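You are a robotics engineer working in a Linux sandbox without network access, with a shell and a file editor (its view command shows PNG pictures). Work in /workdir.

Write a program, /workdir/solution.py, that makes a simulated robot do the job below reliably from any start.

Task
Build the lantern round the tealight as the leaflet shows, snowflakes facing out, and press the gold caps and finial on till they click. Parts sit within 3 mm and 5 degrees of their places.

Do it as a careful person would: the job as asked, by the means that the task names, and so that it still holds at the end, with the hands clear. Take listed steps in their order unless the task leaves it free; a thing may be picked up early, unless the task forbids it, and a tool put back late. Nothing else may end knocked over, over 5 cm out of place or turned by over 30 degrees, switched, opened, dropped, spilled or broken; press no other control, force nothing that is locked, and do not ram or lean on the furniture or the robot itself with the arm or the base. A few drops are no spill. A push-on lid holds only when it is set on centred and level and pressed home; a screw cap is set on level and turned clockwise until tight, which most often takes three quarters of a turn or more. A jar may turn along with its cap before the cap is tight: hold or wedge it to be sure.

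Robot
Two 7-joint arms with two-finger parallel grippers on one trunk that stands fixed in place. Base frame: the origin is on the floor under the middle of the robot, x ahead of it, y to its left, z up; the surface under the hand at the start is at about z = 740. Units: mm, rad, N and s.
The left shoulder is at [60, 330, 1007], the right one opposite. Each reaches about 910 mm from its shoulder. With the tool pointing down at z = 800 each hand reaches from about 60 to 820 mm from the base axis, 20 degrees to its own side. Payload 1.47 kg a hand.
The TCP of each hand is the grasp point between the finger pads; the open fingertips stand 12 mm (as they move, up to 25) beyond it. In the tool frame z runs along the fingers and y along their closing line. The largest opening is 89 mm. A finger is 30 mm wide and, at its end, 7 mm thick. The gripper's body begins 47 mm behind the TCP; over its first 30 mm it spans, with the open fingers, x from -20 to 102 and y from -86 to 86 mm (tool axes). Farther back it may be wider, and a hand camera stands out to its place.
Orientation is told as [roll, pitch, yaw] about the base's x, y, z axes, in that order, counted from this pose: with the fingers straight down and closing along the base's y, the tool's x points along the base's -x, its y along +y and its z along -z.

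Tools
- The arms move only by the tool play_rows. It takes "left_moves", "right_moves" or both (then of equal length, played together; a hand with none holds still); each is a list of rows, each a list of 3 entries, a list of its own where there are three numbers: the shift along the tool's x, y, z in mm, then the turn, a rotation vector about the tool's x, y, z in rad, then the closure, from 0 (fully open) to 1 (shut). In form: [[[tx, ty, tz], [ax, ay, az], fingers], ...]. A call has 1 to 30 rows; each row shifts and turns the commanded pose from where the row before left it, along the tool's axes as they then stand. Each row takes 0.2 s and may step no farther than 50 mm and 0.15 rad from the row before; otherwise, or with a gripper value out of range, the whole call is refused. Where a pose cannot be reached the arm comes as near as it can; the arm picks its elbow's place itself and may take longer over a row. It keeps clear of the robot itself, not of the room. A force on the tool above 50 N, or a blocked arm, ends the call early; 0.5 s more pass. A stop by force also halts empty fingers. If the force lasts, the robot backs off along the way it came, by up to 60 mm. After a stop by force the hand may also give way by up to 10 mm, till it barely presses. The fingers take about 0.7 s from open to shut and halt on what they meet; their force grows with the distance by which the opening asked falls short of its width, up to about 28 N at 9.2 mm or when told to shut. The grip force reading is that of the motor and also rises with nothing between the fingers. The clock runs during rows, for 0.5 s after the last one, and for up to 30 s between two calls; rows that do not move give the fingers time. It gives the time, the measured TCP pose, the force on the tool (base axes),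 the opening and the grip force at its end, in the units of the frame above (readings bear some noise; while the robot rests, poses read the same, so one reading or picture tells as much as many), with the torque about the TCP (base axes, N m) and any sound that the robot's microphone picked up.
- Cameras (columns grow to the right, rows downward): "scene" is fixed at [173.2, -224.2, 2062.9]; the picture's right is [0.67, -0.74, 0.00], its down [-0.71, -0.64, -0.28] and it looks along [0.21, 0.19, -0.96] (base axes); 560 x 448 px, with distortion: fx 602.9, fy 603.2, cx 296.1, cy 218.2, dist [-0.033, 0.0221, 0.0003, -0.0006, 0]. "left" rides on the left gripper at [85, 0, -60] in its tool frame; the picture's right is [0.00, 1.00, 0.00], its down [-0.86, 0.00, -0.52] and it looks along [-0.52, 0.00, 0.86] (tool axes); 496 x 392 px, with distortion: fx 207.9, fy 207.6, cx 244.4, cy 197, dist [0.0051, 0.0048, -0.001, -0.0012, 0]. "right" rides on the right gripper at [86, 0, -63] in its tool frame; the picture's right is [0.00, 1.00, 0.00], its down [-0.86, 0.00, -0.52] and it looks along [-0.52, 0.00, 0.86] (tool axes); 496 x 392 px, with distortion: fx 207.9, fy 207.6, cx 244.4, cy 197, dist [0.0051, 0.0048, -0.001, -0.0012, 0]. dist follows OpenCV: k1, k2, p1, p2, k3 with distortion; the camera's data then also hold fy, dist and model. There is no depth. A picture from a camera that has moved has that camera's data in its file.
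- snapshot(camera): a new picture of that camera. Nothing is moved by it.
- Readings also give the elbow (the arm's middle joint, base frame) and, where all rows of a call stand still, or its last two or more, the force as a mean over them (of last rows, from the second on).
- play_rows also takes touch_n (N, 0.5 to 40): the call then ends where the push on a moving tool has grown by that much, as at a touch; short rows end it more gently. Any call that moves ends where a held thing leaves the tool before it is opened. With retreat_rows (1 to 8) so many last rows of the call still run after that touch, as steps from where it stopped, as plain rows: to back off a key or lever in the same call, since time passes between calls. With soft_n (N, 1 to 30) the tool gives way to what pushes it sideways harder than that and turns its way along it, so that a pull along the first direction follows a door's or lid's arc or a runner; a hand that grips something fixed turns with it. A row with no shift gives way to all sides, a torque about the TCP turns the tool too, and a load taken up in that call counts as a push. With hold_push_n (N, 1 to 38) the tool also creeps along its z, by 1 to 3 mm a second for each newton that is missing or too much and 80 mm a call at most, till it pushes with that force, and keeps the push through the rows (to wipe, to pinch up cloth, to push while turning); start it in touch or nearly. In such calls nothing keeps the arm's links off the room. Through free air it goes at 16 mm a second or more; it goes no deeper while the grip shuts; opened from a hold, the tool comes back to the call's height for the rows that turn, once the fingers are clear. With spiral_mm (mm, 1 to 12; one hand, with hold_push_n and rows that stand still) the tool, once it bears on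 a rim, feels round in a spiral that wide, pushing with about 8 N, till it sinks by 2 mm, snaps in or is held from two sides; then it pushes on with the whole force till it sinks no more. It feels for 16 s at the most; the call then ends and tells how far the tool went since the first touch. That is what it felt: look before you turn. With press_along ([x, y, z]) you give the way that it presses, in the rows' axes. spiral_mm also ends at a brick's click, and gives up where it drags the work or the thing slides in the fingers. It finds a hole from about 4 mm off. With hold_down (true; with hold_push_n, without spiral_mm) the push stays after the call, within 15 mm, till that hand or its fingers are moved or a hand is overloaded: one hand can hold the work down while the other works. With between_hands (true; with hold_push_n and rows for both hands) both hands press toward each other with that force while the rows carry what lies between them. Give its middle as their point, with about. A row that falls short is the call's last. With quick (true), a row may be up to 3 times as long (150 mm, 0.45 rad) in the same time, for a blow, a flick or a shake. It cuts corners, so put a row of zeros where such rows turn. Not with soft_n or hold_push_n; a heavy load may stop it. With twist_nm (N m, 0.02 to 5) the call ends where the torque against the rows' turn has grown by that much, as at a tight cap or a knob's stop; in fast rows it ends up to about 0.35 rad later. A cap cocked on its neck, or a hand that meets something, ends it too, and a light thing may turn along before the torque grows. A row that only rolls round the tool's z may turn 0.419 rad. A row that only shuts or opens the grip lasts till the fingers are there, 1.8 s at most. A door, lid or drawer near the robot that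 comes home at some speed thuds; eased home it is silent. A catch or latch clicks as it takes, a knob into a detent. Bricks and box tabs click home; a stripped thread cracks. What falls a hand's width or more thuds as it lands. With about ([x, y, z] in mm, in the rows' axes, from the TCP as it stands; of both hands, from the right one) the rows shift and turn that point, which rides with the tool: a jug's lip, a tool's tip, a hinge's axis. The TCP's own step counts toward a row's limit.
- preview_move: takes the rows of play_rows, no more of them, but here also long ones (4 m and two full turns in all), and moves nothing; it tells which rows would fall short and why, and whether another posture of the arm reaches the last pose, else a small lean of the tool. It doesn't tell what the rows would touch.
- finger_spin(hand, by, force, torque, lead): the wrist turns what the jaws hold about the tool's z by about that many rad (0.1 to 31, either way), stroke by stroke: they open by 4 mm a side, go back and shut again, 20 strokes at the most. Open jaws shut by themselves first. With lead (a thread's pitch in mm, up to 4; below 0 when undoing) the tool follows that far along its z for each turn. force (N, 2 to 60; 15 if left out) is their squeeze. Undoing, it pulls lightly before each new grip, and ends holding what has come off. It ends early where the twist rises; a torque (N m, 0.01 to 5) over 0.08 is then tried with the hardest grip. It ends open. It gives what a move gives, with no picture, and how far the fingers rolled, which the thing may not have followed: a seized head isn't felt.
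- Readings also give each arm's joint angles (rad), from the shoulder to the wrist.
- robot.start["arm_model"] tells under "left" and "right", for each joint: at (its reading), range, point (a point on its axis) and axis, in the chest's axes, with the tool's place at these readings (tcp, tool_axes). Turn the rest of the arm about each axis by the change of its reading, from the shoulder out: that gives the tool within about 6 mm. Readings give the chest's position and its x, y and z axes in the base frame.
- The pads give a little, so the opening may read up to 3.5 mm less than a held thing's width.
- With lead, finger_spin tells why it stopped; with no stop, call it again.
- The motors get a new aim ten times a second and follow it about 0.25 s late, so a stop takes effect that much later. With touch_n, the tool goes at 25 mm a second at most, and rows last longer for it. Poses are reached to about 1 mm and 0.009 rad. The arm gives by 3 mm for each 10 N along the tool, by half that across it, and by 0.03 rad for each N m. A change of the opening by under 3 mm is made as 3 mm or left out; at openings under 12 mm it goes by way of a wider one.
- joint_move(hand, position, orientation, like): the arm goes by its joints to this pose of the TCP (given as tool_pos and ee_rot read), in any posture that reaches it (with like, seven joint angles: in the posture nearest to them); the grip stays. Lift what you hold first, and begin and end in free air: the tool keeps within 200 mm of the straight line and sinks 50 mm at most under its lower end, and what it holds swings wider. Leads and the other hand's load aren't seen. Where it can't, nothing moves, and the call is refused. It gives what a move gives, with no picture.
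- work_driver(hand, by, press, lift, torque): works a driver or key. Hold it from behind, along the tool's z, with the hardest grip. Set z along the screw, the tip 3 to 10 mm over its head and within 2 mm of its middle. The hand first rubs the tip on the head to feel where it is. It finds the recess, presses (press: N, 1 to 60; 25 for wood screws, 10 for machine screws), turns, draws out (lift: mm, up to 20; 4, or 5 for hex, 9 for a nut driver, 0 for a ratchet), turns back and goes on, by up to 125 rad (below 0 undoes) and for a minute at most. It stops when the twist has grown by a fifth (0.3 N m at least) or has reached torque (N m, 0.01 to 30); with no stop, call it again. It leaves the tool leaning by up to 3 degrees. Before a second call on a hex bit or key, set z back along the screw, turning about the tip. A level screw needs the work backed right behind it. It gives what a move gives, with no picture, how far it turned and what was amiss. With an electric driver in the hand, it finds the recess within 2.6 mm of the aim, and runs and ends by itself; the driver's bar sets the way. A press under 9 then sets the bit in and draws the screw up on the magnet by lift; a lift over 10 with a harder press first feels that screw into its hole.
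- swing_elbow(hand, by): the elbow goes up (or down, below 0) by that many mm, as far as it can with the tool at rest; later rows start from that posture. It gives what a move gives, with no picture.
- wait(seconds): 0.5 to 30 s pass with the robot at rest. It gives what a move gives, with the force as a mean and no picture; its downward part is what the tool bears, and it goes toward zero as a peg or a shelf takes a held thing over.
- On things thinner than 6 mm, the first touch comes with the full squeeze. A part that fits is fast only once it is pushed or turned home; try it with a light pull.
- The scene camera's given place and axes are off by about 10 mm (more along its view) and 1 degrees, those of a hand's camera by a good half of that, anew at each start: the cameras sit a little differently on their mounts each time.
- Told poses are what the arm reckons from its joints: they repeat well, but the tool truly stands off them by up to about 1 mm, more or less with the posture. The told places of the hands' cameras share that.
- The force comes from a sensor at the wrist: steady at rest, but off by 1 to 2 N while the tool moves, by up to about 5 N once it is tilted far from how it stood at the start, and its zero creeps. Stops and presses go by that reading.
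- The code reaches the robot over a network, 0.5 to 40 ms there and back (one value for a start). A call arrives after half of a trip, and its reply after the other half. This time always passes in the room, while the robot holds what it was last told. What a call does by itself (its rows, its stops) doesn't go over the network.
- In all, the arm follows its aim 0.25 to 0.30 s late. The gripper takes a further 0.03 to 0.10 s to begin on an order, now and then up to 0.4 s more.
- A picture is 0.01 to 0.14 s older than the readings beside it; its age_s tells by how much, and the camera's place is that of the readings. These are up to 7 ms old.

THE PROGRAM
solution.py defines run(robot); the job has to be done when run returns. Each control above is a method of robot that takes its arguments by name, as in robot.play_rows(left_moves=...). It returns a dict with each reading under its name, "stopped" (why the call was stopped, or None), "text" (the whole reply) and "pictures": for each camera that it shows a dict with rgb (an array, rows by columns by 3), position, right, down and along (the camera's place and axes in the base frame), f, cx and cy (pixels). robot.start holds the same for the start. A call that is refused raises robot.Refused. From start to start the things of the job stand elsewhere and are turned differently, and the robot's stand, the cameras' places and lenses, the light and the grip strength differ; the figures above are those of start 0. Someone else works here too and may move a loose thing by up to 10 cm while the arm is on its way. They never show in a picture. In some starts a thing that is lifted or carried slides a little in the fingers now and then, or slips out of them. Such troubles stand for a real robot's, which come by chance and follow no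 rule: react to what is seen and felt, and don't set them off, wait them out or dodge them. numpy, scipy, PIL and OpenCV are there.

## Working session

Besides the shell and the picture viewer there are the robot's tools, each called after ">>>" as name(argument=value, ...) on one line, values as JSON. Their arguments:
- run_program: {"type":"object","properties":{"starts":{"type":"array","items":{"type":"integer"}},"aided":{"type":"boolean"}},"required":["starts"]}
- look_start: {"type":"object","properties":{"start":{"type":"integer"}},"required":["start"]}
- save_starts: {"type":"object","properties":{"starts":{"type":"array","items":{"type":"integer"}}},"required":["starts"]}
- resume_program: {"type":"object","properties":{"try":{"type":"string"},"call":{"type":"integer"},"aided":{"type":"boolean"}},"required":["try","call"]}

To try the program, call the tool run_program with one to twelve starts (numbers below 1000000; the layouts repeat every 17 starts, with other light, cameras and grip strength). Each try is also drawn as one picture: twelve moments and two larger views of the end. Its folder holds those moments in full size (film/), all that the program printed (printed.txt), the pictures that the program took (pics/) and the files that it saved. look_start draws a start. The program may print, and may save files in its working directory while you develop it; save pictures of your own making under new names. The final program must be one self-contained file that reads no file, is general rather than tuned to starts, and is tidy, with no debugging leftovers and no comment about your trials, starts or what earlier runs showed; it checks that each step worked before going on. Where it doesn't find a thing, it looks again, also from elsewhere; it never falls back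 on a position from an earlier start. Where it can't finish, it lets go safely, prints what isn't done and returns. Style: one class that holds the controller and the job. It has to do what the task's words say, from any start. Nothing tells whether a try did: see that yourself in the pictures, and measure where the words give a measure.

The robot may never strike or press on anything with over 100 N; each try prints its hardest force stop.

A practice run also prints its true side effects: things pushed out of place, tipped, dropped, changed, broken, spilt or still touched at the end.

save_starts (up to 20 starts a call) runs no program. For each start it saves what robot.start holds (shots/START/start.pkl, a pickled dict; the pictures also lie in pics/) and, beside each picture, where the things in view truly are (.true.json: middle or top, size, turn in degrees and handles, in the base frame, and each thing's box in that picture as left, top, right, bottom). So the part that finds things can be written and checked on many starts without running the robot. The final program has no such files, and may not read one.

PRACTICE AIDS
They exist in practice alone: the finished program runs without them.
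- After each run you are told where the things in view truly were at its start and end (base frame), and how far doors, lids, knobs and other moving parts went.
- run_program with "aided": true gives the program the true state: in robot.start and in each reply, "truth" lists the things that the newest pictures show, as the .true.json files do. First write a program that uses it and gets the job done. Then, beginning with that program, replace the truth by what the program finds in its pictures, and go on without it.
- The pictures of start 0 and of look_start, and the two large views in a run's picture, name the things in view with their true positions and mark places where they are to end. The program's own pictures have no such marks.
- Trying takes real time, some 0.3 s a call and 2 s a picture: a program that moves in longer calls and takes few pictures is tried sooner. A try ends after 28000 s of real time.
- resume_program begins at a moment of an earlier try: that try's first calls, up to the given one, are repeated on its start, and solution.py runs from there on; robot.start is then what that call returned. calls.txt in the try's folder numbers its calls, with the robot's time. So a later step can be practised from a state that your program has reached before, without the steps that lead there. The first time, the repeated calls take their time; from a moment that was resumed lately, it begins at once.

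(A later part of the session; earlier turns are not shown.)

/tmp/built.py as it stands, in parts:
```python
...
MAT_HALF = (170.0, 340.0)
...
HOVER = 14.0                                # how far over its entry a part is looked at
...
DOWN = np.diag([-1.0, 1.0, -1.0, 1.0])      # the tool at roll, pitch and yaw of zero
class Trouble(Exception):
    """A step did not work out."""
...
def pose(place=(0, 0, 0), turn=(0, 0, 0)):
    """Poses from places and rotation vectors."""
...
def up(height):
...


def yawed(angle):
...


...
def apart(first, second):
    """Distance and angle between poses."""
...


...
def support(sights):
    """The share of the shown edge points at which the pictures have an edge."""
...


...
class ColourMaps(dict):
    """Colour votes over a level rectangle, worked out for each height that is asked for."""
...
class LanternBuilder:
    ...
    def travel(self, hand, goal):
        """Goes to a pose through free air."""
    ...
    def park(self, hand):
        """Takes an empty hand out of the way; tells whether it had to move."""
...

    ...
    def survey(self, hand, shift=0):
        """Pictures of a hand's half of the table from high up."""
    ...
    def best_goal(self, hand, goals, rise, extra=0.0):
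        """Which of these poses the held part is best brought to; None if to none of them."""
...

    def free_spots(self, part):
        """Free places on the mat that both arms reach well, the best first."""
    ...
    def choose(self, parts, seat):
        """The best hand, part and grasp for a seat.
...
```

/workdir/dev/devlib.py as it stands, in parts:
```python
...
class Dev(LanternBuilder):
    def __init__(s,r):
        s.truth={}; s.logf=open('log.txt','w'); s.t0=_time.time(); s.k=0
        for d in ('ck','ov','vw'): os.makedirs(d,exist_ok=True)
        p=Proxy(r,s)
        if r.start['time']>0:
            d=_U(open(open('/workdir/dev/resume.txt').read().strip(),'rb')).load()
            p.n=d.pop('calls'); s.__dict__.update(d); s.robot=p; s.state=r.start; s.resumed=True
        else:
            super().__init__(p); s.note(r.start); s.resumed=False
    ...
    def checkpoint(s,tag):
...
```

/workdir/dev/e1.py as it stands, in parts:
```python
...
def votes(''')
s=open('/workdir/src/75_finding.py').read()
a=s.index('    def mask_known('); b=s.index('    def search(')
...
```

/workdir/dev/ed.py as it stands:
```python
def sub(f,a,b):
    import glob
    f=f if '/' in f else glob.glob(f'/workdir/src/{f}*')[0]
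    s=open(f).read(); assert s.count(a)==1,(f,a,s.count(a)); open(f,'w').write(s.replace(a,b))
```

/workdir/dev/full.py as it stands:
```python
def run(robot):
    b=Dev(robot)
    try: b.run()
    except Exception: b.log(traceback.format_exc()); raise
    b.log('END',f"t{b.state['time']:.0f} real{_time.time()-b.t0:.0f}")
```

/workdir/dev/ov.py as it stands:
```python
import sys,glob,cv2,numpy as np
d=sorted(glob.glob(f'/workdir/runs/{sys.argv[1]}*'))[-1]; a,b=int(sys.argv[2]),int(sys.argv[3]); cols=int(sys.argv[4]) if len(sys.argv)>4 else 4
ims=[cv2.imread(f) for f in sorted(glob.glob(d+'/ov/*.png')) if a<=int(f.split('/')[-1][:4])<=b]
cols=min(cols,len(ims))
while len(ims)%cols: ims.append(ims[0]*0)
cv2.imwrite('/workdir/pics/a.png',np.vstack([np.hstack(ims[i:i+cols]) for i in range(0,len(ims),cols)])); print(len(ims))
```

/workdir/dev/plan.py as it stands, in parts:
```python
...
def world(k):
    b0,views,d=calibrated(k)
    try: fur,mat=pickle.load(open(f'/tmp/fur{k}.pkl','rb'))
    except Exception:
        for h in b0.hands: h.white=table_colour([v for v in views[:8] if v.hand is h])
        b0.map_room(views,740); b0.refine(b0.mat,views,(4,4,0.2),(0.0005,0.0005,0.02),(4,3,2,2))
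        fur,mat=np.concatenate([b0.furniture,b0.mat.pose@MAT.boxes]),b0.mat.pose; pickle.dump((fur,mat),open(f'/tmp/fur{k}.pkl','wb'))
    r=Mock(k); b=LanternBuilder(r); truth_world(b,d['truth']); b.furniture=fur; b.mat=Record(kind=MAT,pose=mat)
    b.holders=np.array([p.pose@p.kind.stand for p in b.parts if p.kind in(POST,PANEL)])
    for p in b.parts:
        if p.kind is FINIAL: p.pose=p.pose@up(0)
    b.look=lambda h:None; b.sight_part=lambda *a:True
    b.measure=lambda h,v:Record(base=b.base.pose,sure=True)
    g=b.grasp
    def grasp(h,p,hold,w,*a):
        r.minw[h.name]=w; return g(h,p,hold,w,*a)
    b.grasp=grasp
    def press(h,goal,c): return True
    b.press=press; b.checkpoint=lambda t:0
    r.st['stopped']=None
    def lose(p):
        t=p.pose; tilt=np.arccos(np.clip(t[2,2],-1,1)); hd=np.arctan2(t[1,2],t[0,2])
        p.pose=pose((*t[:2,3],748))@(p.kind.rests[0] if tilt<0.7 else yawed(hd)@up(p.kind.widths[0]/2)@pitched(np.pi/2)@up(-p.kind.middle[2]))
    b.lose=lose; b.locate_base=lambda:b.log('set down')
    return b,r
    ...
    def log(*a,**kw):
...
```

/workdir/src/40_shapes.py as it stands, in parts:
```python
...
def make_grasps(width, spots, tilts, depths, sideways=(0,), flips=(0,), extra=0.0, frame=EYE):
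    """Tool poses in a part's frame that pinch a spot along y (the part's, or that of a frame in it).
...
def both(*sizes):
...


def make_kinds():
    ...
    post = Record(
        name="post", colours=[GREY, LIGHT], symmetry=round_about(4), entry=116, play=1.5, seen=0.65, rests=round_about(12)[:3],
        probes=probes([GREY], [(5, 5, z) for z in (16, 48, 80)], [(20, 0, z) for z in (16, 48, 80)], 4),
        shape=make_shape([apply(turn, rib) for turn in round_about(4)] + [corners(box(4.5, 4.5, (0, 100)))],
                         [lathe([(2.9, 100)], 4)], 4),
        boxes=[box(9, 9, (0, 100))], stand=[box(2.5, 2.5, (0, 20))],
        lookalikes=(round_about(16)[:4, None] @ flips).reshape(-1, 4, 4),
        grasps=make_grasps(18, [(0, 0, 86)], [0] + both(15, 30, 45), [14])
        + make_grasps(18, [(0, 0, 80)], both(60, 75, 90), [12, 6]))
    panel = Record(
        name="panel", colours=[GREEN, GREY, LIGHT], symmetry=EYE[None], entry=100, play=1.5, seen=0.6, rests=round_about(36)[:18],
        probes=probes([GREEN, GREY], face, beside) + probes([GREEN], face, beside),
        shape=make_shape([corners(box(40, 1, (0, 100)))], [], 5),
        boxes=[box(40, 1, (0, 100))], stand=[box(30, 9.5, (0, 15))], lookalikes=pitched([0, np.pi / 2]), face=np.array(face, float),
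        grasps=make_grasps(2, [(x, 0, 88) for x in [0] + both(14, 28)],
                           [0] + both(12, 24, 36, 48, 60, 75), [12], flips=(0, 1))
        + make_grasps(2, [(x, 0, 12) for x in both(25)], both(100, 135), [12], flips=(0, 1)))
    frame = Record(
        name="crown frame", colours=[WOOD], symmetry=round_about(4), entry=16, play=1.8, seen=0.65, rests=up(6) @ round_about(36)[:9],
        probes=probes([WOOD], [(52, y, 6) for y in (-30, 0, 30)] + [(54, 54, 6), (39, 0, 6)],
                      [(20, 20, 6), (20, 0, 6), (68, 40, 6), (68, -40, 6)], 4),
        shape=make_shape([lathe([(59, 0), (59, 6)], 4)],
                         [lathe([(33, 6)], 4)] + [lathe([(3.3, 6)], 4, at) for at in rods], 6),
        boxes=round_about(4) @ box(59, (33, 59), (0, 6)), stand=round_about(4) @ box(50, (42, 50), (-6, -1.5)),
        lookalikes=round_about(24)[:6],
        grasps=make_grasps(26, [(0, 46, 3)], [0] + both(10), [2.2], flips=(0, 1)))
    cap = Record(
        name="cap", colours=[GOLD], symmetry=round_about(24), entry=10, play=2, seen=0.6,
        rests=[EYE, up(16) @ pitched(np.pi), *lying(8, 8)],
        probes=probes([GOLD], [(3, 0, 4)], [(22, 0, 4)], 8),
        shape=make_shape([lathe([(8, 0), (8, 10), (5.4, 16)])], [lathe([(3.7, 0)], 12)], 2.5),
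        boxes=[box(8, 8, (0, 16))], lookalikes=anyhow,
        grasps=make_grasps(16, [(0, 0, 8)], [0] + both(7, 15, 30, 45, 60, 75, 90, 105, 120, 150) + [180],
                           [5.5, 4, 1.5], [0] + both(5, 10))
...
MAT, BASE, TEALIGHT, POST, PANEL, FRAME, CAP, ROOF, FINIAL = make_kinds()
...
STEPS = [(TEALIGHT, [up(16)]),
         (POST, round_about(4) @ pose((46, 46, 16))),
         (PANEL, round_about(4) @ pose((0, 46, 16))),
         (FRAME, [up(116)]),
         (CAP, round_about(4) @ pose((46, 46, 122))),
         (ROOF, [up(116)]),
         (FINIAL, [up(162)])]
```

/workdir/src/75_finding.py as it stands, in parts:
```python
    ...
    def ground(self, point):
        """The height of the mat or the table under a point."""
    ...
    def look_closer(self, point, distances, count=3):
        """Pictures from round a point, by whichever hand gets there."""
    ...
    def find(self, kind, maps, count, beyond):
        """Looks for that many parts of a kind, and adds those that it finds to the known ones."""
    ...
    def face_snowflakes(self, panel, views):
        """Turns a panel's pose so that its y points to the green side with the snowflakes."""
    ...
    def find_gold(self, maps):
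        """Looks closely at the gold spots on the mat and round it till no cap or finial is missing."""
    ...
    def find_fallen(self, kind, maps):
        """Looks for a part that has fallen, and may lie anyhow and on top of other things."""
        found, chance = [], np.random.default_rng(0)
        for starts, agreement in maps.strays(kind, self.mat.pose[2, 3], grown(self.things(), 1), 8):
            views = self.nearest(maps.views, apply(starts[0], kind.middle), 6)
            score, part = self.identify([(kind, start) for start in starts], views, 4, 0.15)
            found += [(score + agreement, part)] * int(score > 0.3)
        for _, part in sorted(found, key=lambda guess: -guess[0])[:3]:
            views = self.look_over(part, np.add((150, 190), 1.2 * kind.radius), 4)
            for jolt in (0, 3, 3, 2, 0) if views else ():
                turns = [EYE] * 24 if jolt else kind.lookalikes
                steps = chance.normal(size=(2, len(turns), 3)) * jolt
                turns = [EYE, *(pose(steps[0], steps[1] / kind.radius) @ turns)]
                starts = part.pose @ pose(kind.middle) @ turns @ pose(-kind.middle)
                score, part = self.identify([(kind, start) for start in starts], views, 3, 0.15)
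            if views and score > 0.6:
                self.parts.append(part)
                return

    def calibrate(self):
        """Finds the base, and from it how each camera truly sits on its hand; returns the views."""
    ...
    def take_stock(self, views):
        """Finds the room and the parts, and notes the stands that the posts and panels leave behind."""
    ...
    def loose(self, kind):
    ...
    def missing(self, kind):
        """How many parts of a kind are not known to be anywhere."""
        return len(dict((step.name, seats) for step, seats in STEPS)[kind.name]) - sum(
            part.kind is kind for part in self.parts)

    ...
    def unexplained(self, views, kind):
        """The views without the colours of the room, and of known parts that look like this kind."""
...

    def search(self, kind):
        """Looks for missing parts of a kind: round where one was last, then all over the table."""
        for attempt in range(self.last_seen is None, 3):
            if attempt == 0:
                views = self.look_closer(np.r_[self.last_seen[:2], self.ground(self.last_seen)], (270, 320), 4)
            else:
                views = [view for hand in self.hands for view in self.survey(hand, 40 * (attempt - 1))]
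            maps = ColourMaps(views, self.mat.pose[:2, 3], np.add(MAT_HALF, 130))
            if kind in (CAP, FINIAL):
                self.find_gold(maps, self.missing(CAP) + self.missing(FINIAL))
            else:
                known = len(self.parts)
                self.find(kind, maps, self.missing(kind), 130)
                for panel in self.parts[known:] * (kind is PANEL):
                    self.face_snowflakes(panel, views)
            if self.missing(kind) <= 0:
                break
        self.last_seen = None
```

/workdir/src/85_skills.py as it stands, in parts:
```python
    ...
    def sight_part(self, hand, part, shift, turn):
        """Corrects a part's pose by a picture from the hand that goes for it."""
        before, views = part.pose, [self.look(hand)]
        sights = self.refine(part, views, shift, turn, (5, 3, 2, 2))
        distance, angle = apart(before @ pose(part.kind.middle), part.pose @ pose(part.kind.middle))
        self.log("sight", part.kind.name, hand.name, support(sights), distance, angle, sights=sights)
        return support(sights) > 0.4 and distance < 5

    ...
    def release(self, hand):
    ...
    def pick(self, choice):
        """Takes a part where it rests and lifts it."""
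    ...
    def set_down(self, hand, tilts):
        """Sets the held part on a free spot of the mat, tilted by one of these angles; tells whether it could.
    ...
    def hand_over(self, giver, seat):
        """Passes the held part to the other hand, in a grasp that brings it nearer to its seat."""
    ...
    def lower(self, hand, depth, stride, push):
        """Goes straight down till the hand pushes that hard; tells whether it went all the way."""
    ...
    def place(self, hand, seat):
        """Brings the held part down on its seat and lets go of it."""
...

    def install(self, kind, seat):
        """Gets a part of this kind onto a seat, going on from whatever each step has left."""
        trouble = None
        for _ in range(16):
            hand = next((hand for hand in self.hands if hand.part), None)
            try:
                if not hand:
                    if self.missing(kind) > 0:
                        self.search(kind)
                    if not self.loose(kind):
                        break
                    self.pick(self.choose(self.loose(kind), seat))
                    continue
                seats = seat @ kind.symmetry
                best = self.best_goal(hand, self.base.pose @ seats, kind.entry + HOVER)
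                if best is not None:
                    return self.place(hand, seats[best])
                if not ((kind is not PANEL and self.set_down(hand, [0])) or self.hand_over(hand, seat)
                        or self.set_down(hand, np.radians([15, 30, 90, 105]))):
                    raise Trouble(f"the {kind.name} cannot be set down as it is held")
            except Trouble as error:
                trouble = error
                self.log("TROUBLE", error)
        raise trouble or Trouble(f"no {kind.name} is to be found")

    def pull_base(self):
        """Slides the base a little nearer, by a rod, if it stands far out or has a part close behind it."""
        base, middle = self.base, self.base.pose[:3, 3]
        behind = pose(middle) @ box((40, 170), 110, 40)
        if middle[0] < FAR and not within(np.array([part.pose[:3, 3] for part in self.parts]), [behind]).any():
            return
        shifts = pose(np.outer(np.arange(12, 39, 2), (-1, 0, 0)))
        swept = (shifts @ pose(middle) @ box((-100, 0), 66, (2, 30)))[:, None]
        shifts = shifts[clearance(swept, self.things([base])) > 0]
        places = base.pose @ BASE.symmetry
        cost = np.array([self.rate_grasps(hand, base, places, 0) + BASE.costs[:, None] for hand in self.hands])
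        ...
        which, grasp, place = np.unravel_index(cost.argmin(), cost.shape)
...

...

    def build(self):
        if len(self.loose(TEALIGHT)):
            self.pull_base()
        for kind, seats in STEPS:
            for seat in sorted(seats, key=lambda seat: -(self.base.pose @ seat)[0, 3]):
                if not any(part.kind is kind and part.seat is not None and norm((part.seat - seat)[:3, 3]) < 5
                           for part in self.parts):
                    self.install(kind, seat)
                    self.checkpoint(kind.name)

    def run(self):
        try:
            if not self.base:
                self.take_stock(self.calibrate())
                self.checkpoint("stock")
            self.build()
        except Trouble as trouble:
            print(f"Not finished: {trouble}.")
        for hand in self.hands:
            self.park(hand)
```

```bash
cd /workdir/dev; cat > /tmp/e.py <<'EOF'
import sys; sys.path.insert(0,'/workdir/dev')
from ed import sub
sub('75','if views and score > 0.6:','if views and score > 0.65:')
s=open('/workdir/src/75_finding.py').read()
a=s.index('    def search(self')
s=s[:a]+'''    def search(self, kind):
        """Looks for missing parts of a kind: round where one was last, then all over the table."""
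        known, spot, self.last_seen = len(self.parts), self.last_seen, None
        for attempt in range(spot is None, 2 if self.loose(kind) else 3):
            if attempt == 0:
                views = self.look_closer(np.r_[spot[:2], self.ground(spot)], (270, 320), 4)
            else:
                views = [view for hand in self.hands for view in self.survey(hand, 40 * (attempt - 1))]
            area = self.mat.pose[:2, 3], np.add(MAT_HALF, 130)
            if kind in (CAP, FINIAL):
                self.find_gold(ColourMaps(self.unexplained(views, kind), *area))
            else:
                self.find(kind, ColourMaps(views, *area), self.missing(kind), 130)
            if self.missing(kind) > 0:
                self.find_fallen(kind, ColourMaps(self.unexplained(views, kind), *area, doubt=1.5))
            if self.missing(kind) <= 0:
                break
        for part in self.parts[known:]:
            if kind is PANEL:
                self.face_snowflakes(part, views)
            for seat in SEATS[kind.name] if kind not in (CAP, FINIAL) else ():
                distance, angle = apart(part.pose, self.base.pose @ seat @ kind.symmetry)
                if distance[0] < 2 and angle.min() < 0.05 + 0.1 * (kind is TEALIGHT):
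                    part.seat = seat

'''
open('/workdir/src/75_finding.py','w').write(s)
sub('75','''        return len(dict((step.name, seats) for step, seats in STEPS)[kind.name]) - sum(
            part.kind is kind for part in self.parts)''','''        return len(SEATS[kind.name]) - sum(part.kind is kind for part in self.parts)''')
sub('40','''         (FINIAL, [up(162)])]
''','''         (FINIAL, [up(162)])]
SEATS = {kind.name: seats for kind, seats in STEPS}
''')
sub('85','return support(sights) > 0.4 and distance < 5','return support(sights) > 0.4 and distance < (10 if support(sights) > 0.65 else 5)')
s=open('/workdir/src/85_skills.py').read()
a=s.index('    def install(self'); b=s.index('    def pull_base(self')
s=s[:a]+'''    def filled(self, kind, seat):
        return any(part.kind is kind and part.seat is not None and norm((part.seat - seat)[:3, 3]) < 5
                   for part in self.parts)

    def advance(self, kind, seat):
        """Takes the next step toward getting a part of this kind onto a seat."""
        hand = next((hand for hand in self.hands if hand.part), None)
        if hand:
            seats = seat @ kind.symmetry
            best = self.best_goal(hand, self.base.pose @ seats, kind.entry + HOVER)
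            if best is not None:
                self.place(hand, seats[best])
            elif not ((kind is not PANEL and self.set_down(hand, [0])) or self.hand_over(hand, seat)
                      or self.set_down(hand, np.radians([15, 30, 90, 105]))):
                raise Trouble(f"the {kind.name} cannot be set down as it is held")
        elif self.loose(kind) and self.last_seen is None:
            self.pick(self.choose(self.loose(kind), seat))
        else:
            self.search(kind)
            if not (self.loose(kind) or self.filled(kind, seat)):
                raise Trouble(f"no {kind.name} is to be found")

    def install(self, kind, seat):
        """Gets a part of this kind onto a seat, going on from whatever each step has left."""
        troubles = []
        for _ in range(30):
            if self.filled(kind, seat):
                return
            try:
                self.advance(kind, seat)
            except Trouble as trouble:
                self.log("TROUBLE", trouble)
                troubles.append(str(trouble))
                if troubles.count(str(trouble)) > 2 + 2 * ("seen" in str(trouble)):
                    raise
        raise Trouble(f"the {kind.name} cannot be brought to its place")

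'''+s[b:]
a=s.index('    def build(self')
s=s[:a]+'''    def build(self):
        if len(self.loose(TEALIGHT)):
            self.pull_base()
        for kind, seats in STEPS:
            for seat in sorted(seats, key=lambda seat: -(self.base.pose @ seat)[0, 3]):
                self.install(kind, seat)
                self.checkpoint(kind.name)

    def stand_clear(self):
        """Sets down what is still held, and takes both hands away."""
        for hand in self.hands:
            with suppress(Trouble):
                if hand.part and not (self.set_down(hand, [0]) or self.set_down(hand, np.radians([15, 90, 180]))):
                    self.travel(hand, self.free_spots(hand.part)[0] @ up(130) @ yawed(np.pi) @ DOWN)
                    self.lower(hand, 130, 5, 3)
                    self.release(hand)
        for hand in self.hands:
            with suppress(Trouble):
                self.park(hand)

    def run(self):
        try:
            if not self.base:
                self.take_stock(self.calibrate())
                self.checkpoint("stock")
            self.build()
            print("The lantern is built.")
        except (Trouble, self.robot.Refused) as trouble:
            left = [kind.name for kind, seats in STEPS for seat in seats if not self.filled(kind, seat)]
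            print(f"Not finished: {trouble}. Not in place: {', '.join(left)}.")
        self.stand_clear()
'''
open('/workdir/src/85_skills.py','w').write(s)
sub('40','''+ make_grasps(18, [(0, 0, 80)], both(60, 75, 90), [12, 6]))''','''+ make_grasps(18, [(0, 0, 80)], both(60, 75, 90), [12, 6])
        + make_grasps(18, [(0, 0, z) for z in (12, 30, 55, 88)], both(45, 70, 90, 110, 135), [6], extra=2))''')
sub('40','''grasps=make_grasps(26, [(0, 46, 3)], [0] + both(10), [2.2], flips=(0, 1)))''','''grasps=make_grasps(26, [(0, 46, 3)], [0] + both(10), [2.2, 1.2], flips=(0, 1)))''')
EOF
python /tmp/e.py
sed -i 's/b.measure=lambda h,v:/b.measure=lambda h,v,f=1:/; s/b.holders=np.array(\[p.pose@p.kind.stand for p in b.parts if p.kind in(POST,PANEL)\])/b.holders=np.concatenate([p.pose@p.kind.stand for p in b.parts if p.kind in(POST,PANEL,FRAME)])/' plan.py; python plan.py 0 1 8; cd ..; sh dev/mk.sh devlib.py full.py
```

```text
0 setdown teaL2 posL0 posL0 posL1 posL1 panL0 panL1 panL0 panL1 croR1 capR4 capL4 capR6 capL36* setdown capL9 rooR1 finR9 t424 cpu29
1 setdown teaR2 posR1 posR0 posR0 posR0 panR2 panR5 panR29* handover handover panL6* croR1 capR3 capR2 capR3 capR3 rooR1 finR37* setdown finR8 t446 cpu49
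8 setdown teaL2 posL0 posR1 posR0 posR0 panR1 panL1 panL1 panL1 croR1 capL3 capR4 capR4 capR8 rooR0 finL35* setdown finL8 t423 cpu20
1823 solution.py
```

>>> run_program(starts=[8,1,9,17,2,6])

```text
start 8: the program ran to its end; ended at 300 s after 146 calls; force stops 0; side effects: none; picture: runs/021_start8/film.png
truly, at the start (base frame, mm): battery tealight middle [632.0, 70.0, 765.0], turned -64.0 degrees; grooved post middle [455.0, 230.0, 798.0], turned -90.0 degrees; snowflake panel middle [589.0, 205.0, 798.0], turned -90.0 degrees; grooved post middle [455.0, 175.0, 798.0], turned -90.0 degrees; snowflake panel middle [589.0, 90.0, 798.0], turned -90.0 degrees; grooved post middle [455.0, 120.0, 798.0], turned -90.0 degrees; snowflake panel middle [679.0, 205.0, 798.0], turned -90.0 degrees; grooved post middle [455.0, 65.0, 798.0], turned -90.0 degrees; snowflake panel middle [679.0, 90.0, 798.0], turned -90.0 degrees; crown frame middle [654.0, -247.0, 759.0], turned 91.0 degrees; lantern roof middle [655.0, -360.0, 774.0], turned -90.0 degrees; corner cap middle [750.0, -89.0, 748.0], turned -88.0 degrees; corner cap middle [410.0, -98.0, 756.0], turned 127.0 degrees; corner cap middle [751.0, -299.0, 748.0], turned -2.0 degrees; corner cap middle [445.0, -355.0, 756.0], turned -90.0 degrees; pointed finial middle [732.0, -50.0, 758.0], turned 23.0 degrees
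truly, at the end (base frame, mm): battery tealight middle [632.0, 70.0, 765.0], turned -64.0 degrees; grooved post middle [455.0, 230.0, 798.0], turned -90.0 degrees; snowflake panel middle [589.0, 205.0, 798.0], turned -90.0 degrees; grooved post middle [455.0, 175.0, 798.0], turned -90.0 degrees; snowflake panel middle [589.0, 90.0, 798.0], turned -90.0 degrees; grooved post middle [455.0, 120.0, 798.0], turned -90.0 degrees; snowflake panel middle [679.0, 205.0, 798.0], turned -90.0 degrees; grooved post middle [455.0, 65.0, 798.0], turned -90.0 degrees; snowflake panel middle [679.0, 90.0, 798.0], turned -90.0 degrees; crown frame middle [654.0, -247.0, 759.0], turned 91.0 degrees; lantern roof middle [655.0, -360.0, 774.0], turned -90.0 degrees; corner cap middle [750.0, -89.0, 748.0], turned -88.0 degrees; corner cap middle [466.0, -151.0, 756.0], turned 133.0 degrees; corner cap middle [751.0, -299.0, 748.0], turned -2.0 degrees; corner cap middle [445.0, -355.0, 756.0], turned -90.0 degrees; pointed finial middle [732.0, -51.0, 758.0], turned -65.0 degrees
Not finished: the tealight was not where it had been seen. Not in place: tealight, post, post, post, post, panel, panel, panel, panel, crown frame, cap, cap, cap, cap, roof, finial.

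start 1: the program ran to its end; ended at 1238 s after 622 calls; force stops 0; side effects: none; picture: runs/021_start1/film.png
truly, at the start (base frame, mm): battery tealight middle [545.0, -97.0, 765.0], turned 72.0 degrees; grooved post middle [555.0, 130.0, 798.0], turned -90.0 degrees; snowflake panel middle [689.0, 105.0, 798.0], turned -90.0 degrees; grooved post middle [555.0, 75.0, 798.0], turned -90.0 degrees; snowflake panel middle [689.0, -10.0, 798.0], turned -90.0 degrees; grooved post middle [555.0, 20.0, 798.0], turned -90.0 degrees; snowflake panel middle [779.0, 105.0, 798.0], turned -90.0 degrees; grooved post middle [555.0, -35.0, 798.0], turned -90.0 degrees; snowflake panel middle [779.0, -10.0, 798.0], turned -90.0 degrees; crown frame middle [755.0, -330.0, 759.0], turned -90.0 degrees; lantern roof middle [755.0, -460.0, 774.0], turned -90.0 degrees; corner cap middle [689.0, -493.0, 756.0], turned 81.0 degrees; corner cap middle [605.0, -477.0, 756.0], turned -43.0 degrees; corner cap middle [550.0, -346.0, 756.0], turned 66.0 degrees; corner cap middle [545.0, -455.0, 756.0], turned -90.0 degrees; pointed finial middle [648.0, -254.0, 758.0], turned 160.0 degrees
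truly, at the end (base frame, mm): grooved post middle [726.0, -134.0, 815.0], turned -96.0 degrees; snowflake panel middle [680.0, -130.0, 815.0], turned 174.0 degrees; grooved post middle [634.0, -124.0, 815.0], turned -100.0 degrees; grooved post middle [716.0, -225.0, 815.0], turned -96.0 degrees; grooved post middle [625.0, -215.0, 815.0], turned -95.0 degrees; snowflake panel middle [671.0, -220.0, 815.0], turned -6.0 degrees; crown frame middle [676.0, -175.0, 868.0], turned -96.0 degrees; lantern roof middle [755.0, -458.0, 774.0], turned -90.0 degrees; corner cap middle [689.0, -492.0, 756.0], turned 81.0 degrees; corner cap middle [605.0, -476.0, 756.0], turned -43.0 degrees; corner cap middle [549.0, -346.0, 756.0], turned 67.0 degrees; corner cap middle [545.0, -455.0, 756.0], turned -90.0 degrees; pointed finial middle [647.0, -251.0, 758.0], turned 72.0 degrees
Not finished: no crown frame is to be found. Not in place: crown frame, cap, cap, cap, cap, roof, finial.

start 9: the program ran to its end; ended at 337 s after 159 calls; force stops 0; side effects: none; picture: runs/021_start9/film.png
truly, at the start (base frame, mm): battery tealight middle [649.0, 32.0, 765.0], turned -152.0 degrees; grooved post middle [555.0, 180.0, 798.0], turned -90.0 degrees; snowflake panel middle [689.0, 155.0, 798.0], turned -90.0 degrees; grooved post middle [555.0, 125.0, 798.0], turned -90.0 degrees; snowflake panel middle [689.0, 40.0, 798.0], turned -90.0 degrees; grooved post middle [555.0, 70.0, 798.0], turned -90.0 degrees; snowflake panel middle [779.0, 155.0, 798.0], turned -90.0 degrees; grooved post middle [555.0, 15.0, 798.0], turned -90.0 degrees; snowflake panel middle [779.0, 40.0, 798.0], turned -90.0 degrees; crown frame middle [755.0, -280.0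, 759.0], turned -90.0 degrees; lantern roof middle [755.0, -410.0, 774.0], turned -90.0 degrees; corner cap middle [519.0, -301.0, 756.0], turned 90.0 degrees; corner cap middle [509.0, -402.0, 756.0], turned 173.0 degrees; corner cap middle [810.0, -134.0, 756.0], turned 85.0 degrees; corner cap middle [545.0, -405.0, 756.0], turned -90.0 degrees; pointed finial middle [644.0, -264.0, 758.0], turned 54.0 degrees
truly, at the end (base frame, mm): battery tealight middle [649.0, 32.0, 765.0], turned -152.0 degrees; grooved post middle [555.0, 180.0, 798.0], turned -90.0 degrees; snowflake panel middle [689.0, 155.0, 798.0], turned -90.0 degrees; grooved post middle [555.0, 125.0, 798.0], turned -90.0 degrees; snowflake panel middle [689.0, 40.0, 798.0], turned -90.0 degrees; grooved post middle [555.0, 70.0, 798.0], turned -90.0 degrees; snowflake panel middle [779.0, 155.0, 798.0], turned -90.0 degrees; grooved post middle [555.0, 15.0, 798.0], turned -90.0 degrees; snowflake panel middle [779.0, 40.0, 798.0], turned -90.0 degrees; crown frame middle [755.0, -280.0, 759.0], turned -90.0 degrees; corner cap middle [810.0, -134.0, 756.0], turned 85.0 degrees
Not finished: the tealight was not where it had been seen. Not in place: tealight, post, post, post, post, panel, panel, panel, panel, crown frame, cap, cap, cap, cap, roof, finial.

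start 17: the program ran to its end; ended at 659 s after 410 calls; force stops 0; side effects: none; picture: runs/021_start17/film.png
truly, at the start (base frame, mm): battery tealight middle [392.0, -3.0, 765.0], turned -79.0 degrees; grooved post middle [405.0, 280.0, 798.0], turned -90.0 degrees; snowflake panel middle [539.0, 255.0, 798.0], turned -90.0 degrees; grooved post middle [405.0, 225.0, 798.0], turned -90.0 degrees; snowflake panel middle [539.0, 140.0, 798.0], turned -90.0 degrees; grooved post middle [405.0, 170.0, 798.0], turned -90.0 degrees; snowflake panel middle [629.0, 255.0, 798.0], turned -90.0 degrees; grooved post middle [405.0, 115.0, 798.0], turned -90.0 degrees; snowflake panel middle [629.0, 140.0, 798.0], turned -90.0 degrees; crown frame middle [605.0, -180.0, 759.0], turned -90.0 degrees; lantern roof middle [605.0, -310.0, 774.0], turned -90.0 degrees; corner cap middle [409.0, -353.0, 756.0], turned 128.0 degrees; corner cap middle [698.0, -123.0, 748.0], turned -25.0 degrees; corner cap middle [341.0, -117.0, 748.0], turned -80.0 degrees; corner cap middle [395.0, -305.0, 756.0], turned -90.0 degrees; pointed finial middle [451.0, -303.0, 758.0], turned 38.0 degrees
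truly, at the end (base frame, mm): grooved post middle [482.0, -69.0, 815.0], turned -89.0 degrees; snowflake panel middle [481.0, -24.0, 815.0], turned -90.0 degrees; grooved post middle [481.0, 24.0, 815.0], turned -87.0 degrees; snowflake panel middle [529.0, -68.0, 815.0], turned 1.0 degrees; grooved post middle [574.0, -67.0, 815.0], turned -89.0 degrees; snowflake panel middle [526.0, 24.0, 815.0], turned 180.0 degrees; grooved post middle [573.0, 24.0, 815.0], turned -89.0 degrees; snowflake panel middle [573.0, -23.0, 815.0], turned 91.0 degrees; crown frame middle [389.0, 46.0, 751.0], turned -91.0 degrees; lantern roof middle [605.0, -310.0, 774.0], turned -90.0 degrees; corner cap middle [409.0, -353.0, 756.0], turned 128.0 degrees; corner cap middle [341.0, -117.0, 748.0], turned -80.0 degrees; corner cap middle [395.0, -305.0, 756.0], turned -90.0 degrees; pointed finial middle [451.0, -306.0, 758.0], turned -49.0 degrees
Not finished: the crown frame cannot be set down as it is held. Not in place: crown frame, cap, cap, cap, cap, roof, finial.

start 2: the program ran to its end; ended at 263 s after 130 calls; force stops 0; side effects: none; picture: runs/021_start2/film.png
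truly, at the start (base frame, mm): battery tealight middle [489.0, 15.0, 765.0], turned 104.0 degrees; grooved post middle [405.0, 180.0, 798.0], turned -90.0 degrees; snowflake panel middle [539.0, 155.0, 798.0], turned -90.0 degrees; grooved post middle [405.0, 125.0, 798.0], turned -90.0 degrees; snowflake panel middle [539.0, 40.0, 798.0], turned -90.0 degrees; grooved post middle [405.0, 70.0, 798.0], turned -90.0 degrees; snowflake panel middle [629.0, 155.0, 798.0], turned -90.0 degrees; grooved post middle [405.0, 15.0, 798.0], turned -90.0 degrees; snowflake panel middle [629.0, 40.0, 798.0], turned -90.0 degrees; crown frame middle [605.0, -280.0, 759.0], turned -90.0 degrees; lantern roof middle [605.0, -410.0, 774.0], turned -90.0 degrees; corner cap middle [334.0, 51.0, 748.0], turned -92.0 degrees; corner cap middle [461.0, -342.0, 756.0], turned 28.0 degrees; corner cap middle [355.0, -448.0, 756.0], turned -59.0 degrees; corner cap middle [395.0, -405.0, 756.0], turned -90.0 degrees; pointed finial middle [721.0, -345.0, 749.0], turned 26.0 degrees
truly, at the end (base frame, mm): battery tealight middle [489.0, 15.0, 765.0], turned 104.0 degrees; grooved post middle [405.0, 180.0, 798.0], turned -90.0 degrees; snowflake panel middle [539.0, 155.0, 798.0], turned -90.0 degrees; grooved post middle [405.0, 125.0, 798.0], turned -90.0 degrees; snowflake panel middle [539.0, 40.0, 798.0], turned -90.0 degrees; grooved post middle [405.0, 70.0, 798.0], turned -90.0 degrees; snowflake panel middle [629.0, 155.0, 798.0], turned -90.0 degrees; grooved post middle [405.0, 15.0, 798.0], turned -90.0 degrees; snowflake panel middle [629.0, 40.0, 798.0], turned -90.0 degrees; crown frame middle [605.0, -280.0, 759.0], turned -90.0 degrees; corner cap middle [461.0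, -342.0, 756.0], turned 28.0 degrees; corner cap middle [355.0, -448.0, 756.0], turned -59.0 degrees; corner cap middle [395.0, -405.0, 756.0], turned -90.0 degrees; pointed finial middle [721.0, -345.0, 749.0], turned 26.0 degrees
Not finished: the tealight was not where it had been seen. Not in place: tealight, post, post, post, post, panel, panel, panel, panel, crown frame, cap, cap, cap, cap, roof, finial.

start 6: the program ran to its end; ended at 941 s after 618 calls; force stops 0; side effects: none; picture: runs/021_start6/film.png
truly, at the start (base frame, mm): battery tealight middle [443.0, -52.0, 765.0], turned 88.0 degrees; grooved post middle [455.0, 230.0, 798.0], turned -90.0 degrees; snowflake panel middle [589.0, 205.0, 798.0], turned -90.0 degrees; grooved post middle [455.0, 175.0, 798.0], turned -90.0 degrees; snowflake panel middle [589.0, 90.0, 798.0], turned -90.0 degrees; grooved post middle [455.0, 120.0, 798.0], turned -90.0 degrees; snowflake panel middle [679.0, 205.0, 798.0], turned -90.0 degrees; grooved post middle [455.0, 65.0, 798.0], turned -90.0 degrees; snowflake panel middle [679.0, 90.0, 798.0], turned -90.0 degrees; crown frame middle [684.0, -214.0, 758.0], turned -13.0 degrees; lantern roof middle [655.0, -360.0, 774.0], turned -90.0 degrees; corner cap middle [385.0, -299.0, 748.0], turned 78.0 degrees; corner cap middle [720.0, -396.0, 756.0], turned -106.0 degrees; corner cap middle [513.0, -333.0, 756.0], turned -20.0 degrees; corner cap middle [445.0, -355.0, 756.0], turned -90.0 degrees; pointed finial middle [410.0, -98.0, 758.0], turned 110.0 degrees
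truly, at the end (base frame, mm): grooved post middle [632.0, -24.0, 815.0], turned -69.0 degrees; snowflake panel middle [590.0, -43.0, 815.0], turned -155.0 degrees; grooved post middle [671.0, -108.0, 815.0], turned -65.0 degrees; snowflake panel middle [650.0, -65.0, 815.0], turned 115.0 degrees; grooved post middle [548.0, -64.0, 815.0], turned -61.0 degrees; snowflake panel middle [568.0, -104.0, 815.0], turned -65.0 degrees; snowflake panel middle [630.0, -126.0, 815.0], turned 25.0 degrees; crown frame middle [609.0, -86.0, 868.0], turned 25.0 degrees; lantern roof middle [440.0, -9.0, 774.0], turned -64.0 degrees; corner cap middle [588.0, -147.0, 879.0], turned 130.0 degrees; corner cap middle [632.0, -25.0, 879.0], turned -45.0 degrees; corner cap middle [671.0, -108.0, 879.0], turned 25.0 degrees; corner cap middle [549.0, -64.0, 879.0], turned -24.0 degrees; pointed finial middle [412.0, -99.0, 758.0], turned 22.0 degrees
Not finished: the roof does not find its way in. Not in place: roof, finial.
```

```bash
cd /workdir/runs; for s in 8 2; do echo == $s; grep -v "found\|green\|identify" 021_start$s/log.txt | cut -c1-150 | head -14; done; grep -n "sight tea" 021_start9/log.txt | head -4;  grep "sight tea\|width" 021_start{1,17,6}/log.txt | head -8
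```

```text
== 8
50 base [610.2 -68.8 748.3] 14 0.88
82 == CK stock t169 real153
85 sight base right 0.91 0.37 0.00
87 sight base right 0.79 0.09 0.00
88 width 5.30
97 base [573.8 -69.9 748.1] [575.9 -71.1 748.1] [-0.  -0.  -2.7] 0.80
97 choice tealight right 1.97 [632.5  72.1 747.9] z [ 0. -0. -1.] 
100 sight tealight right 0.00 0.00 0.00
100 TROUBLE the tealight was not where it had been seen
109 choice tealight left 1.94 [631.4  70.9 748.4] z [-0.  0. -1.] 
112 sight tealight left 0.00 0.00 0.00
112 TROUBLE the tealight was not where it had been seen
120 choice tealight left 1.84 [631.4  70.9 748.4] z [ 0.  0. -1.] 
123 sight tealight left 0.00 0.00 0.00
== 2
49 base [ 560.1 -119.8  748.3] 14 0.86
79 == CK stock t159 real144
79 choice tealight left 1.72 [488.4  16.4 747.6] z [ 0. -0. -1.] 
82 sight tealight left 0.00 0.00 0.00
82 TROUBLE the tealight was not where it had been seen
90 choice tealight right 1.79 [489.7  15.7 748. ] z [-0. -0. -1.] 
94 sight tealight right 0.00 0.00 0.00
94 TROUBLE the tealight was not where it had been seen
103 choice tealight left 1.61 [489.8  15.7 747.9] z [-0. -0. -1.] 
106 sight tealight left 0.00 0.00 0.00
106 TROUBLE the tealight was not where it had been seen
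114 choice tealight left 1.97 [489.7  15.7 747.9] z [-0. -0. -1.] 
117 sight tealight left 0.00 0.00 0.00
117 TROUBLE the tealight was not where it had been seen
28:101 sight tealight right 0.00 0.00 0.00
32:116 sight tealight right 0.00 0.00 0.00
36:129 sight tealight right 0.00 0.00 0.00
40:143 sight tealight right 0.00 0.00 0.00
021_start1/log.txt:88 width 5.10
021_start1/log.txt:101 sight tealight right 0.94 0.82 0.00
021_start1/log.txt:103 sight tealight right 0.91 0.62 0.00
021_start1/log.txt:105 width 37.10
021_start1/log.txt:119 width 18.00
021_start1/log.txt:139 width 18.00
021_start1/log.txt:154 width 18.00
021_start1/log.txt:173 width 18.00
```

```bash
cd /workdir/dev; python ov.py 021_start2 82 117; sed -n 78,84p ../runs/021_start2/trace.txt | cut -c1-170
```

```text
4
78 t159.3 play_rows right 14 {} [351.5, -450.1, 855.1] F[-0.4, -0.3, -0.2] w88.8  
79 snap right
80 t161.8 play_rows left 2 {} [302.1, 18.9, 834.6] F[0.1, -0.2, 0.1] w52.1  
81 t165.1 play_rows left 13 {} [488.8, 16.8, 829.9] F[0.0, -0.2, 0.2] w52.1  
82 snap left
83 t167.4 play_rows left 8 {} [494.8, 20.1, 944.1] F[0.2, -0.2, -0.1] w52.1  
84 snap left
```

View /workdir/pics/a.png

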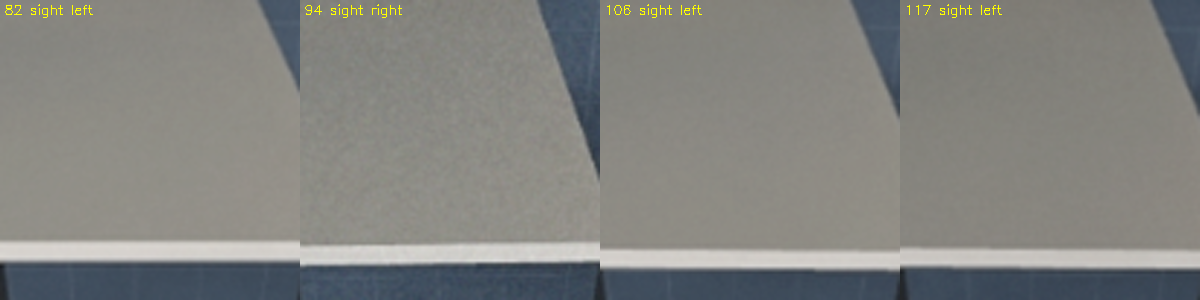

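```bash
cd /workdir/runs; grep -v "found\|green\|identify\|sight\|width" 021_start1/log.txt | cut -c1-160 | sed -n '1,200p' | awk 'NR<5 || NR>6' | cut -c1-135 | head -110
```

```text
52 base [ 710.8 -169.2  748.1] 14 0.90
82 == CK stock t153 real134
97 base [ 673.4 -170.3  747.8] [ 678.  -175.   747.9] [ 0.  -0.  -5.8] 0.92
97 choice tealight right 2.23 [544.7 -96.2 747.5] z [ 0. -0. -1.] 
111 seated 0.33 [0.7 0.7 0.4] [0.4 0.1]
113 == CK tealight t206 real194
113 choice post right 0.96 [555.6 131.1 747.8] z [ 0.3  0.  -1. ] 
122 measure 1 0.89 0.87 0.80  grip [0.5 0.5] -6 alt [-1.  2.] 6 base [ 0.7 -0.1  0.6]
128 entered [-0.1 -0.6 -6.5] [ 0.1  0.6 -0.4]
130 seated 1.89 [0.1 0.8 0.5] [-0.2 -0.7]
132 == CK post t238 real247
132 choice post right 0.32 [555.7  20.7 747.8] z [ 0. -0. -1.] 
142 measure 1 0.90 0.90 0.86  grip [ 0.2 -0. ] 2 alt [ 0.6 -0.4] -1 base [-0.3 -0.2 -0.1]
144 entered [ 0.1 -0.3 -6. ] [-0.2 -0.1 -0.3]
146 seated 1.13 [ 0.1 -0.1  0.5] [-0.2  0.1]
148 == CK post t266 real283
148 choice post right 0.26 [555.8  76.  747.8] z [ 0.  0. -1.] 
157 measure 1 0.88 0.88 0.87  grip [ 0.1 -0. ] -5 alt [-0.4  0.4] -1 base [-0.1 -0.3  0.4]
161 entered [ 0.2  0.4 -7.1] [-0.1  0.1 -0.1]
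163 seated 0.58 [-1.   0.7 -0.2] [0.4 0.6]
165 == CK post t295 real330
165 choice post right 0.15 [555.5 -34.5 748. ] z [ 0.  0. -1.] 
176 measure 1 0.88 0.88 0.90  grip [-0.3 -0.4] 5 alt [ 0.1 -0.8] 2 base [0.5 0.8 0.1]
178 entered [ 0.1 -0.3 -6.7] [-0.2 -0.1 -0.2]
180 seated 1.05 [-0.1  0.   0.7] [-0.5 -0.4]
182 == CK post t322 real369
182 choice panel right 2.43 [689.8  -8.6 748.4] z [ 0.  0. -1.] 
192 measure 1 0.78 0.78 0.85  grip [0.5 0.1] 3 alt [ 2.4 -0.1] 3 base [-0.7 -1.   0.4]
194 entered [ 0.  -0.3  1. ] [ 0.1 -0.2  0. ]
201 entered [-0.7 -0.1  0.5] [ 0.1 -0.1  0.1]
206 entered [ 0.9  1.8 -6.2] [ 0.  -0.1 -0.5]
208 seated 0.78 [-0.3  0.   0.2] [0.2 1.2]
210 == CK panel t366 real441
210 choice panel right 4.13 [688.9 106.1 747.7] z [ 0.   0.4 -0.9] 
220 measure 1 0.82 0.86 0.82  grip [0.2 0.1] 12 alt [4.  0.2] -278 base [0.3 0.2 0.1]
226 entered [-0.6  0.2 -0.3] [ 0.2  0.9 -0.2]
229 entered [ 0.7 -0.3 -8. ] [ 0.2  0.7 -0.7]
231 seated 0.36 [0.  0.9 0.1] [ 1.7 -0.4]
233 == CK panel t405 real515
233 choice panel right 28.95 [779.6  -8.8 747.2] z [ 0.1  0.7 -0.7] detour
241 hand over right 12.82 [480.   85.2 990.3] [ 0.  -0.1  1. ]
243 measure 1 0.51 0.92 0.00 SLID grip [-2.   3.6] 224 alt [-2.   3.6] 224 base [ 0.  0. -0.]
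251 hand over left 1.13 [480.  105.  916.7] [ 0.  -0.5  0.9]
254 measure 1 0.82 0.93 0.69 SLID grip [3.  3.7] -197 alt [3.  3.7] -197 base [-1.5  0.9 -0.2]
266 measure 1 0.81 0.80 0.82  grip [0.1 0. ] 2 alt [-0.4 -0.3] 10 base [-2.   1.1  0.1]
271 entered [ 0.3 -0.6 -6.1] [-0.4  0.2 -0.3]
273 seated 0.96 [-0.4  0.   0.6] [0.4 0. ]
275 == CK panel t489 real651
275 choice panel left 6.45 [779.2 106.5 747.3] z [ 0.1 -0.6 -0.8] detour
286 measure 1 0.77 0.82 0.71  grip [-0.2 -0.1] -3 alt [-1.3  0.5] -12 base [0.2 0.5 0.6]
290 entered [-0.4 -0.2 -7.7] [-0.8 -0.5 -0.5]
292 seated -0.60 [-1.3  0.   1.6] [-0.6  0.5]
294 == CK panel t529 real721
294 choice crown frame right 1.55 [ 756.2 -329.4  755.5] z [ 0. -0. -1.] 
305 TROUBLE the crown frame slipped out of the fingers
622 END t1238 real1475
```

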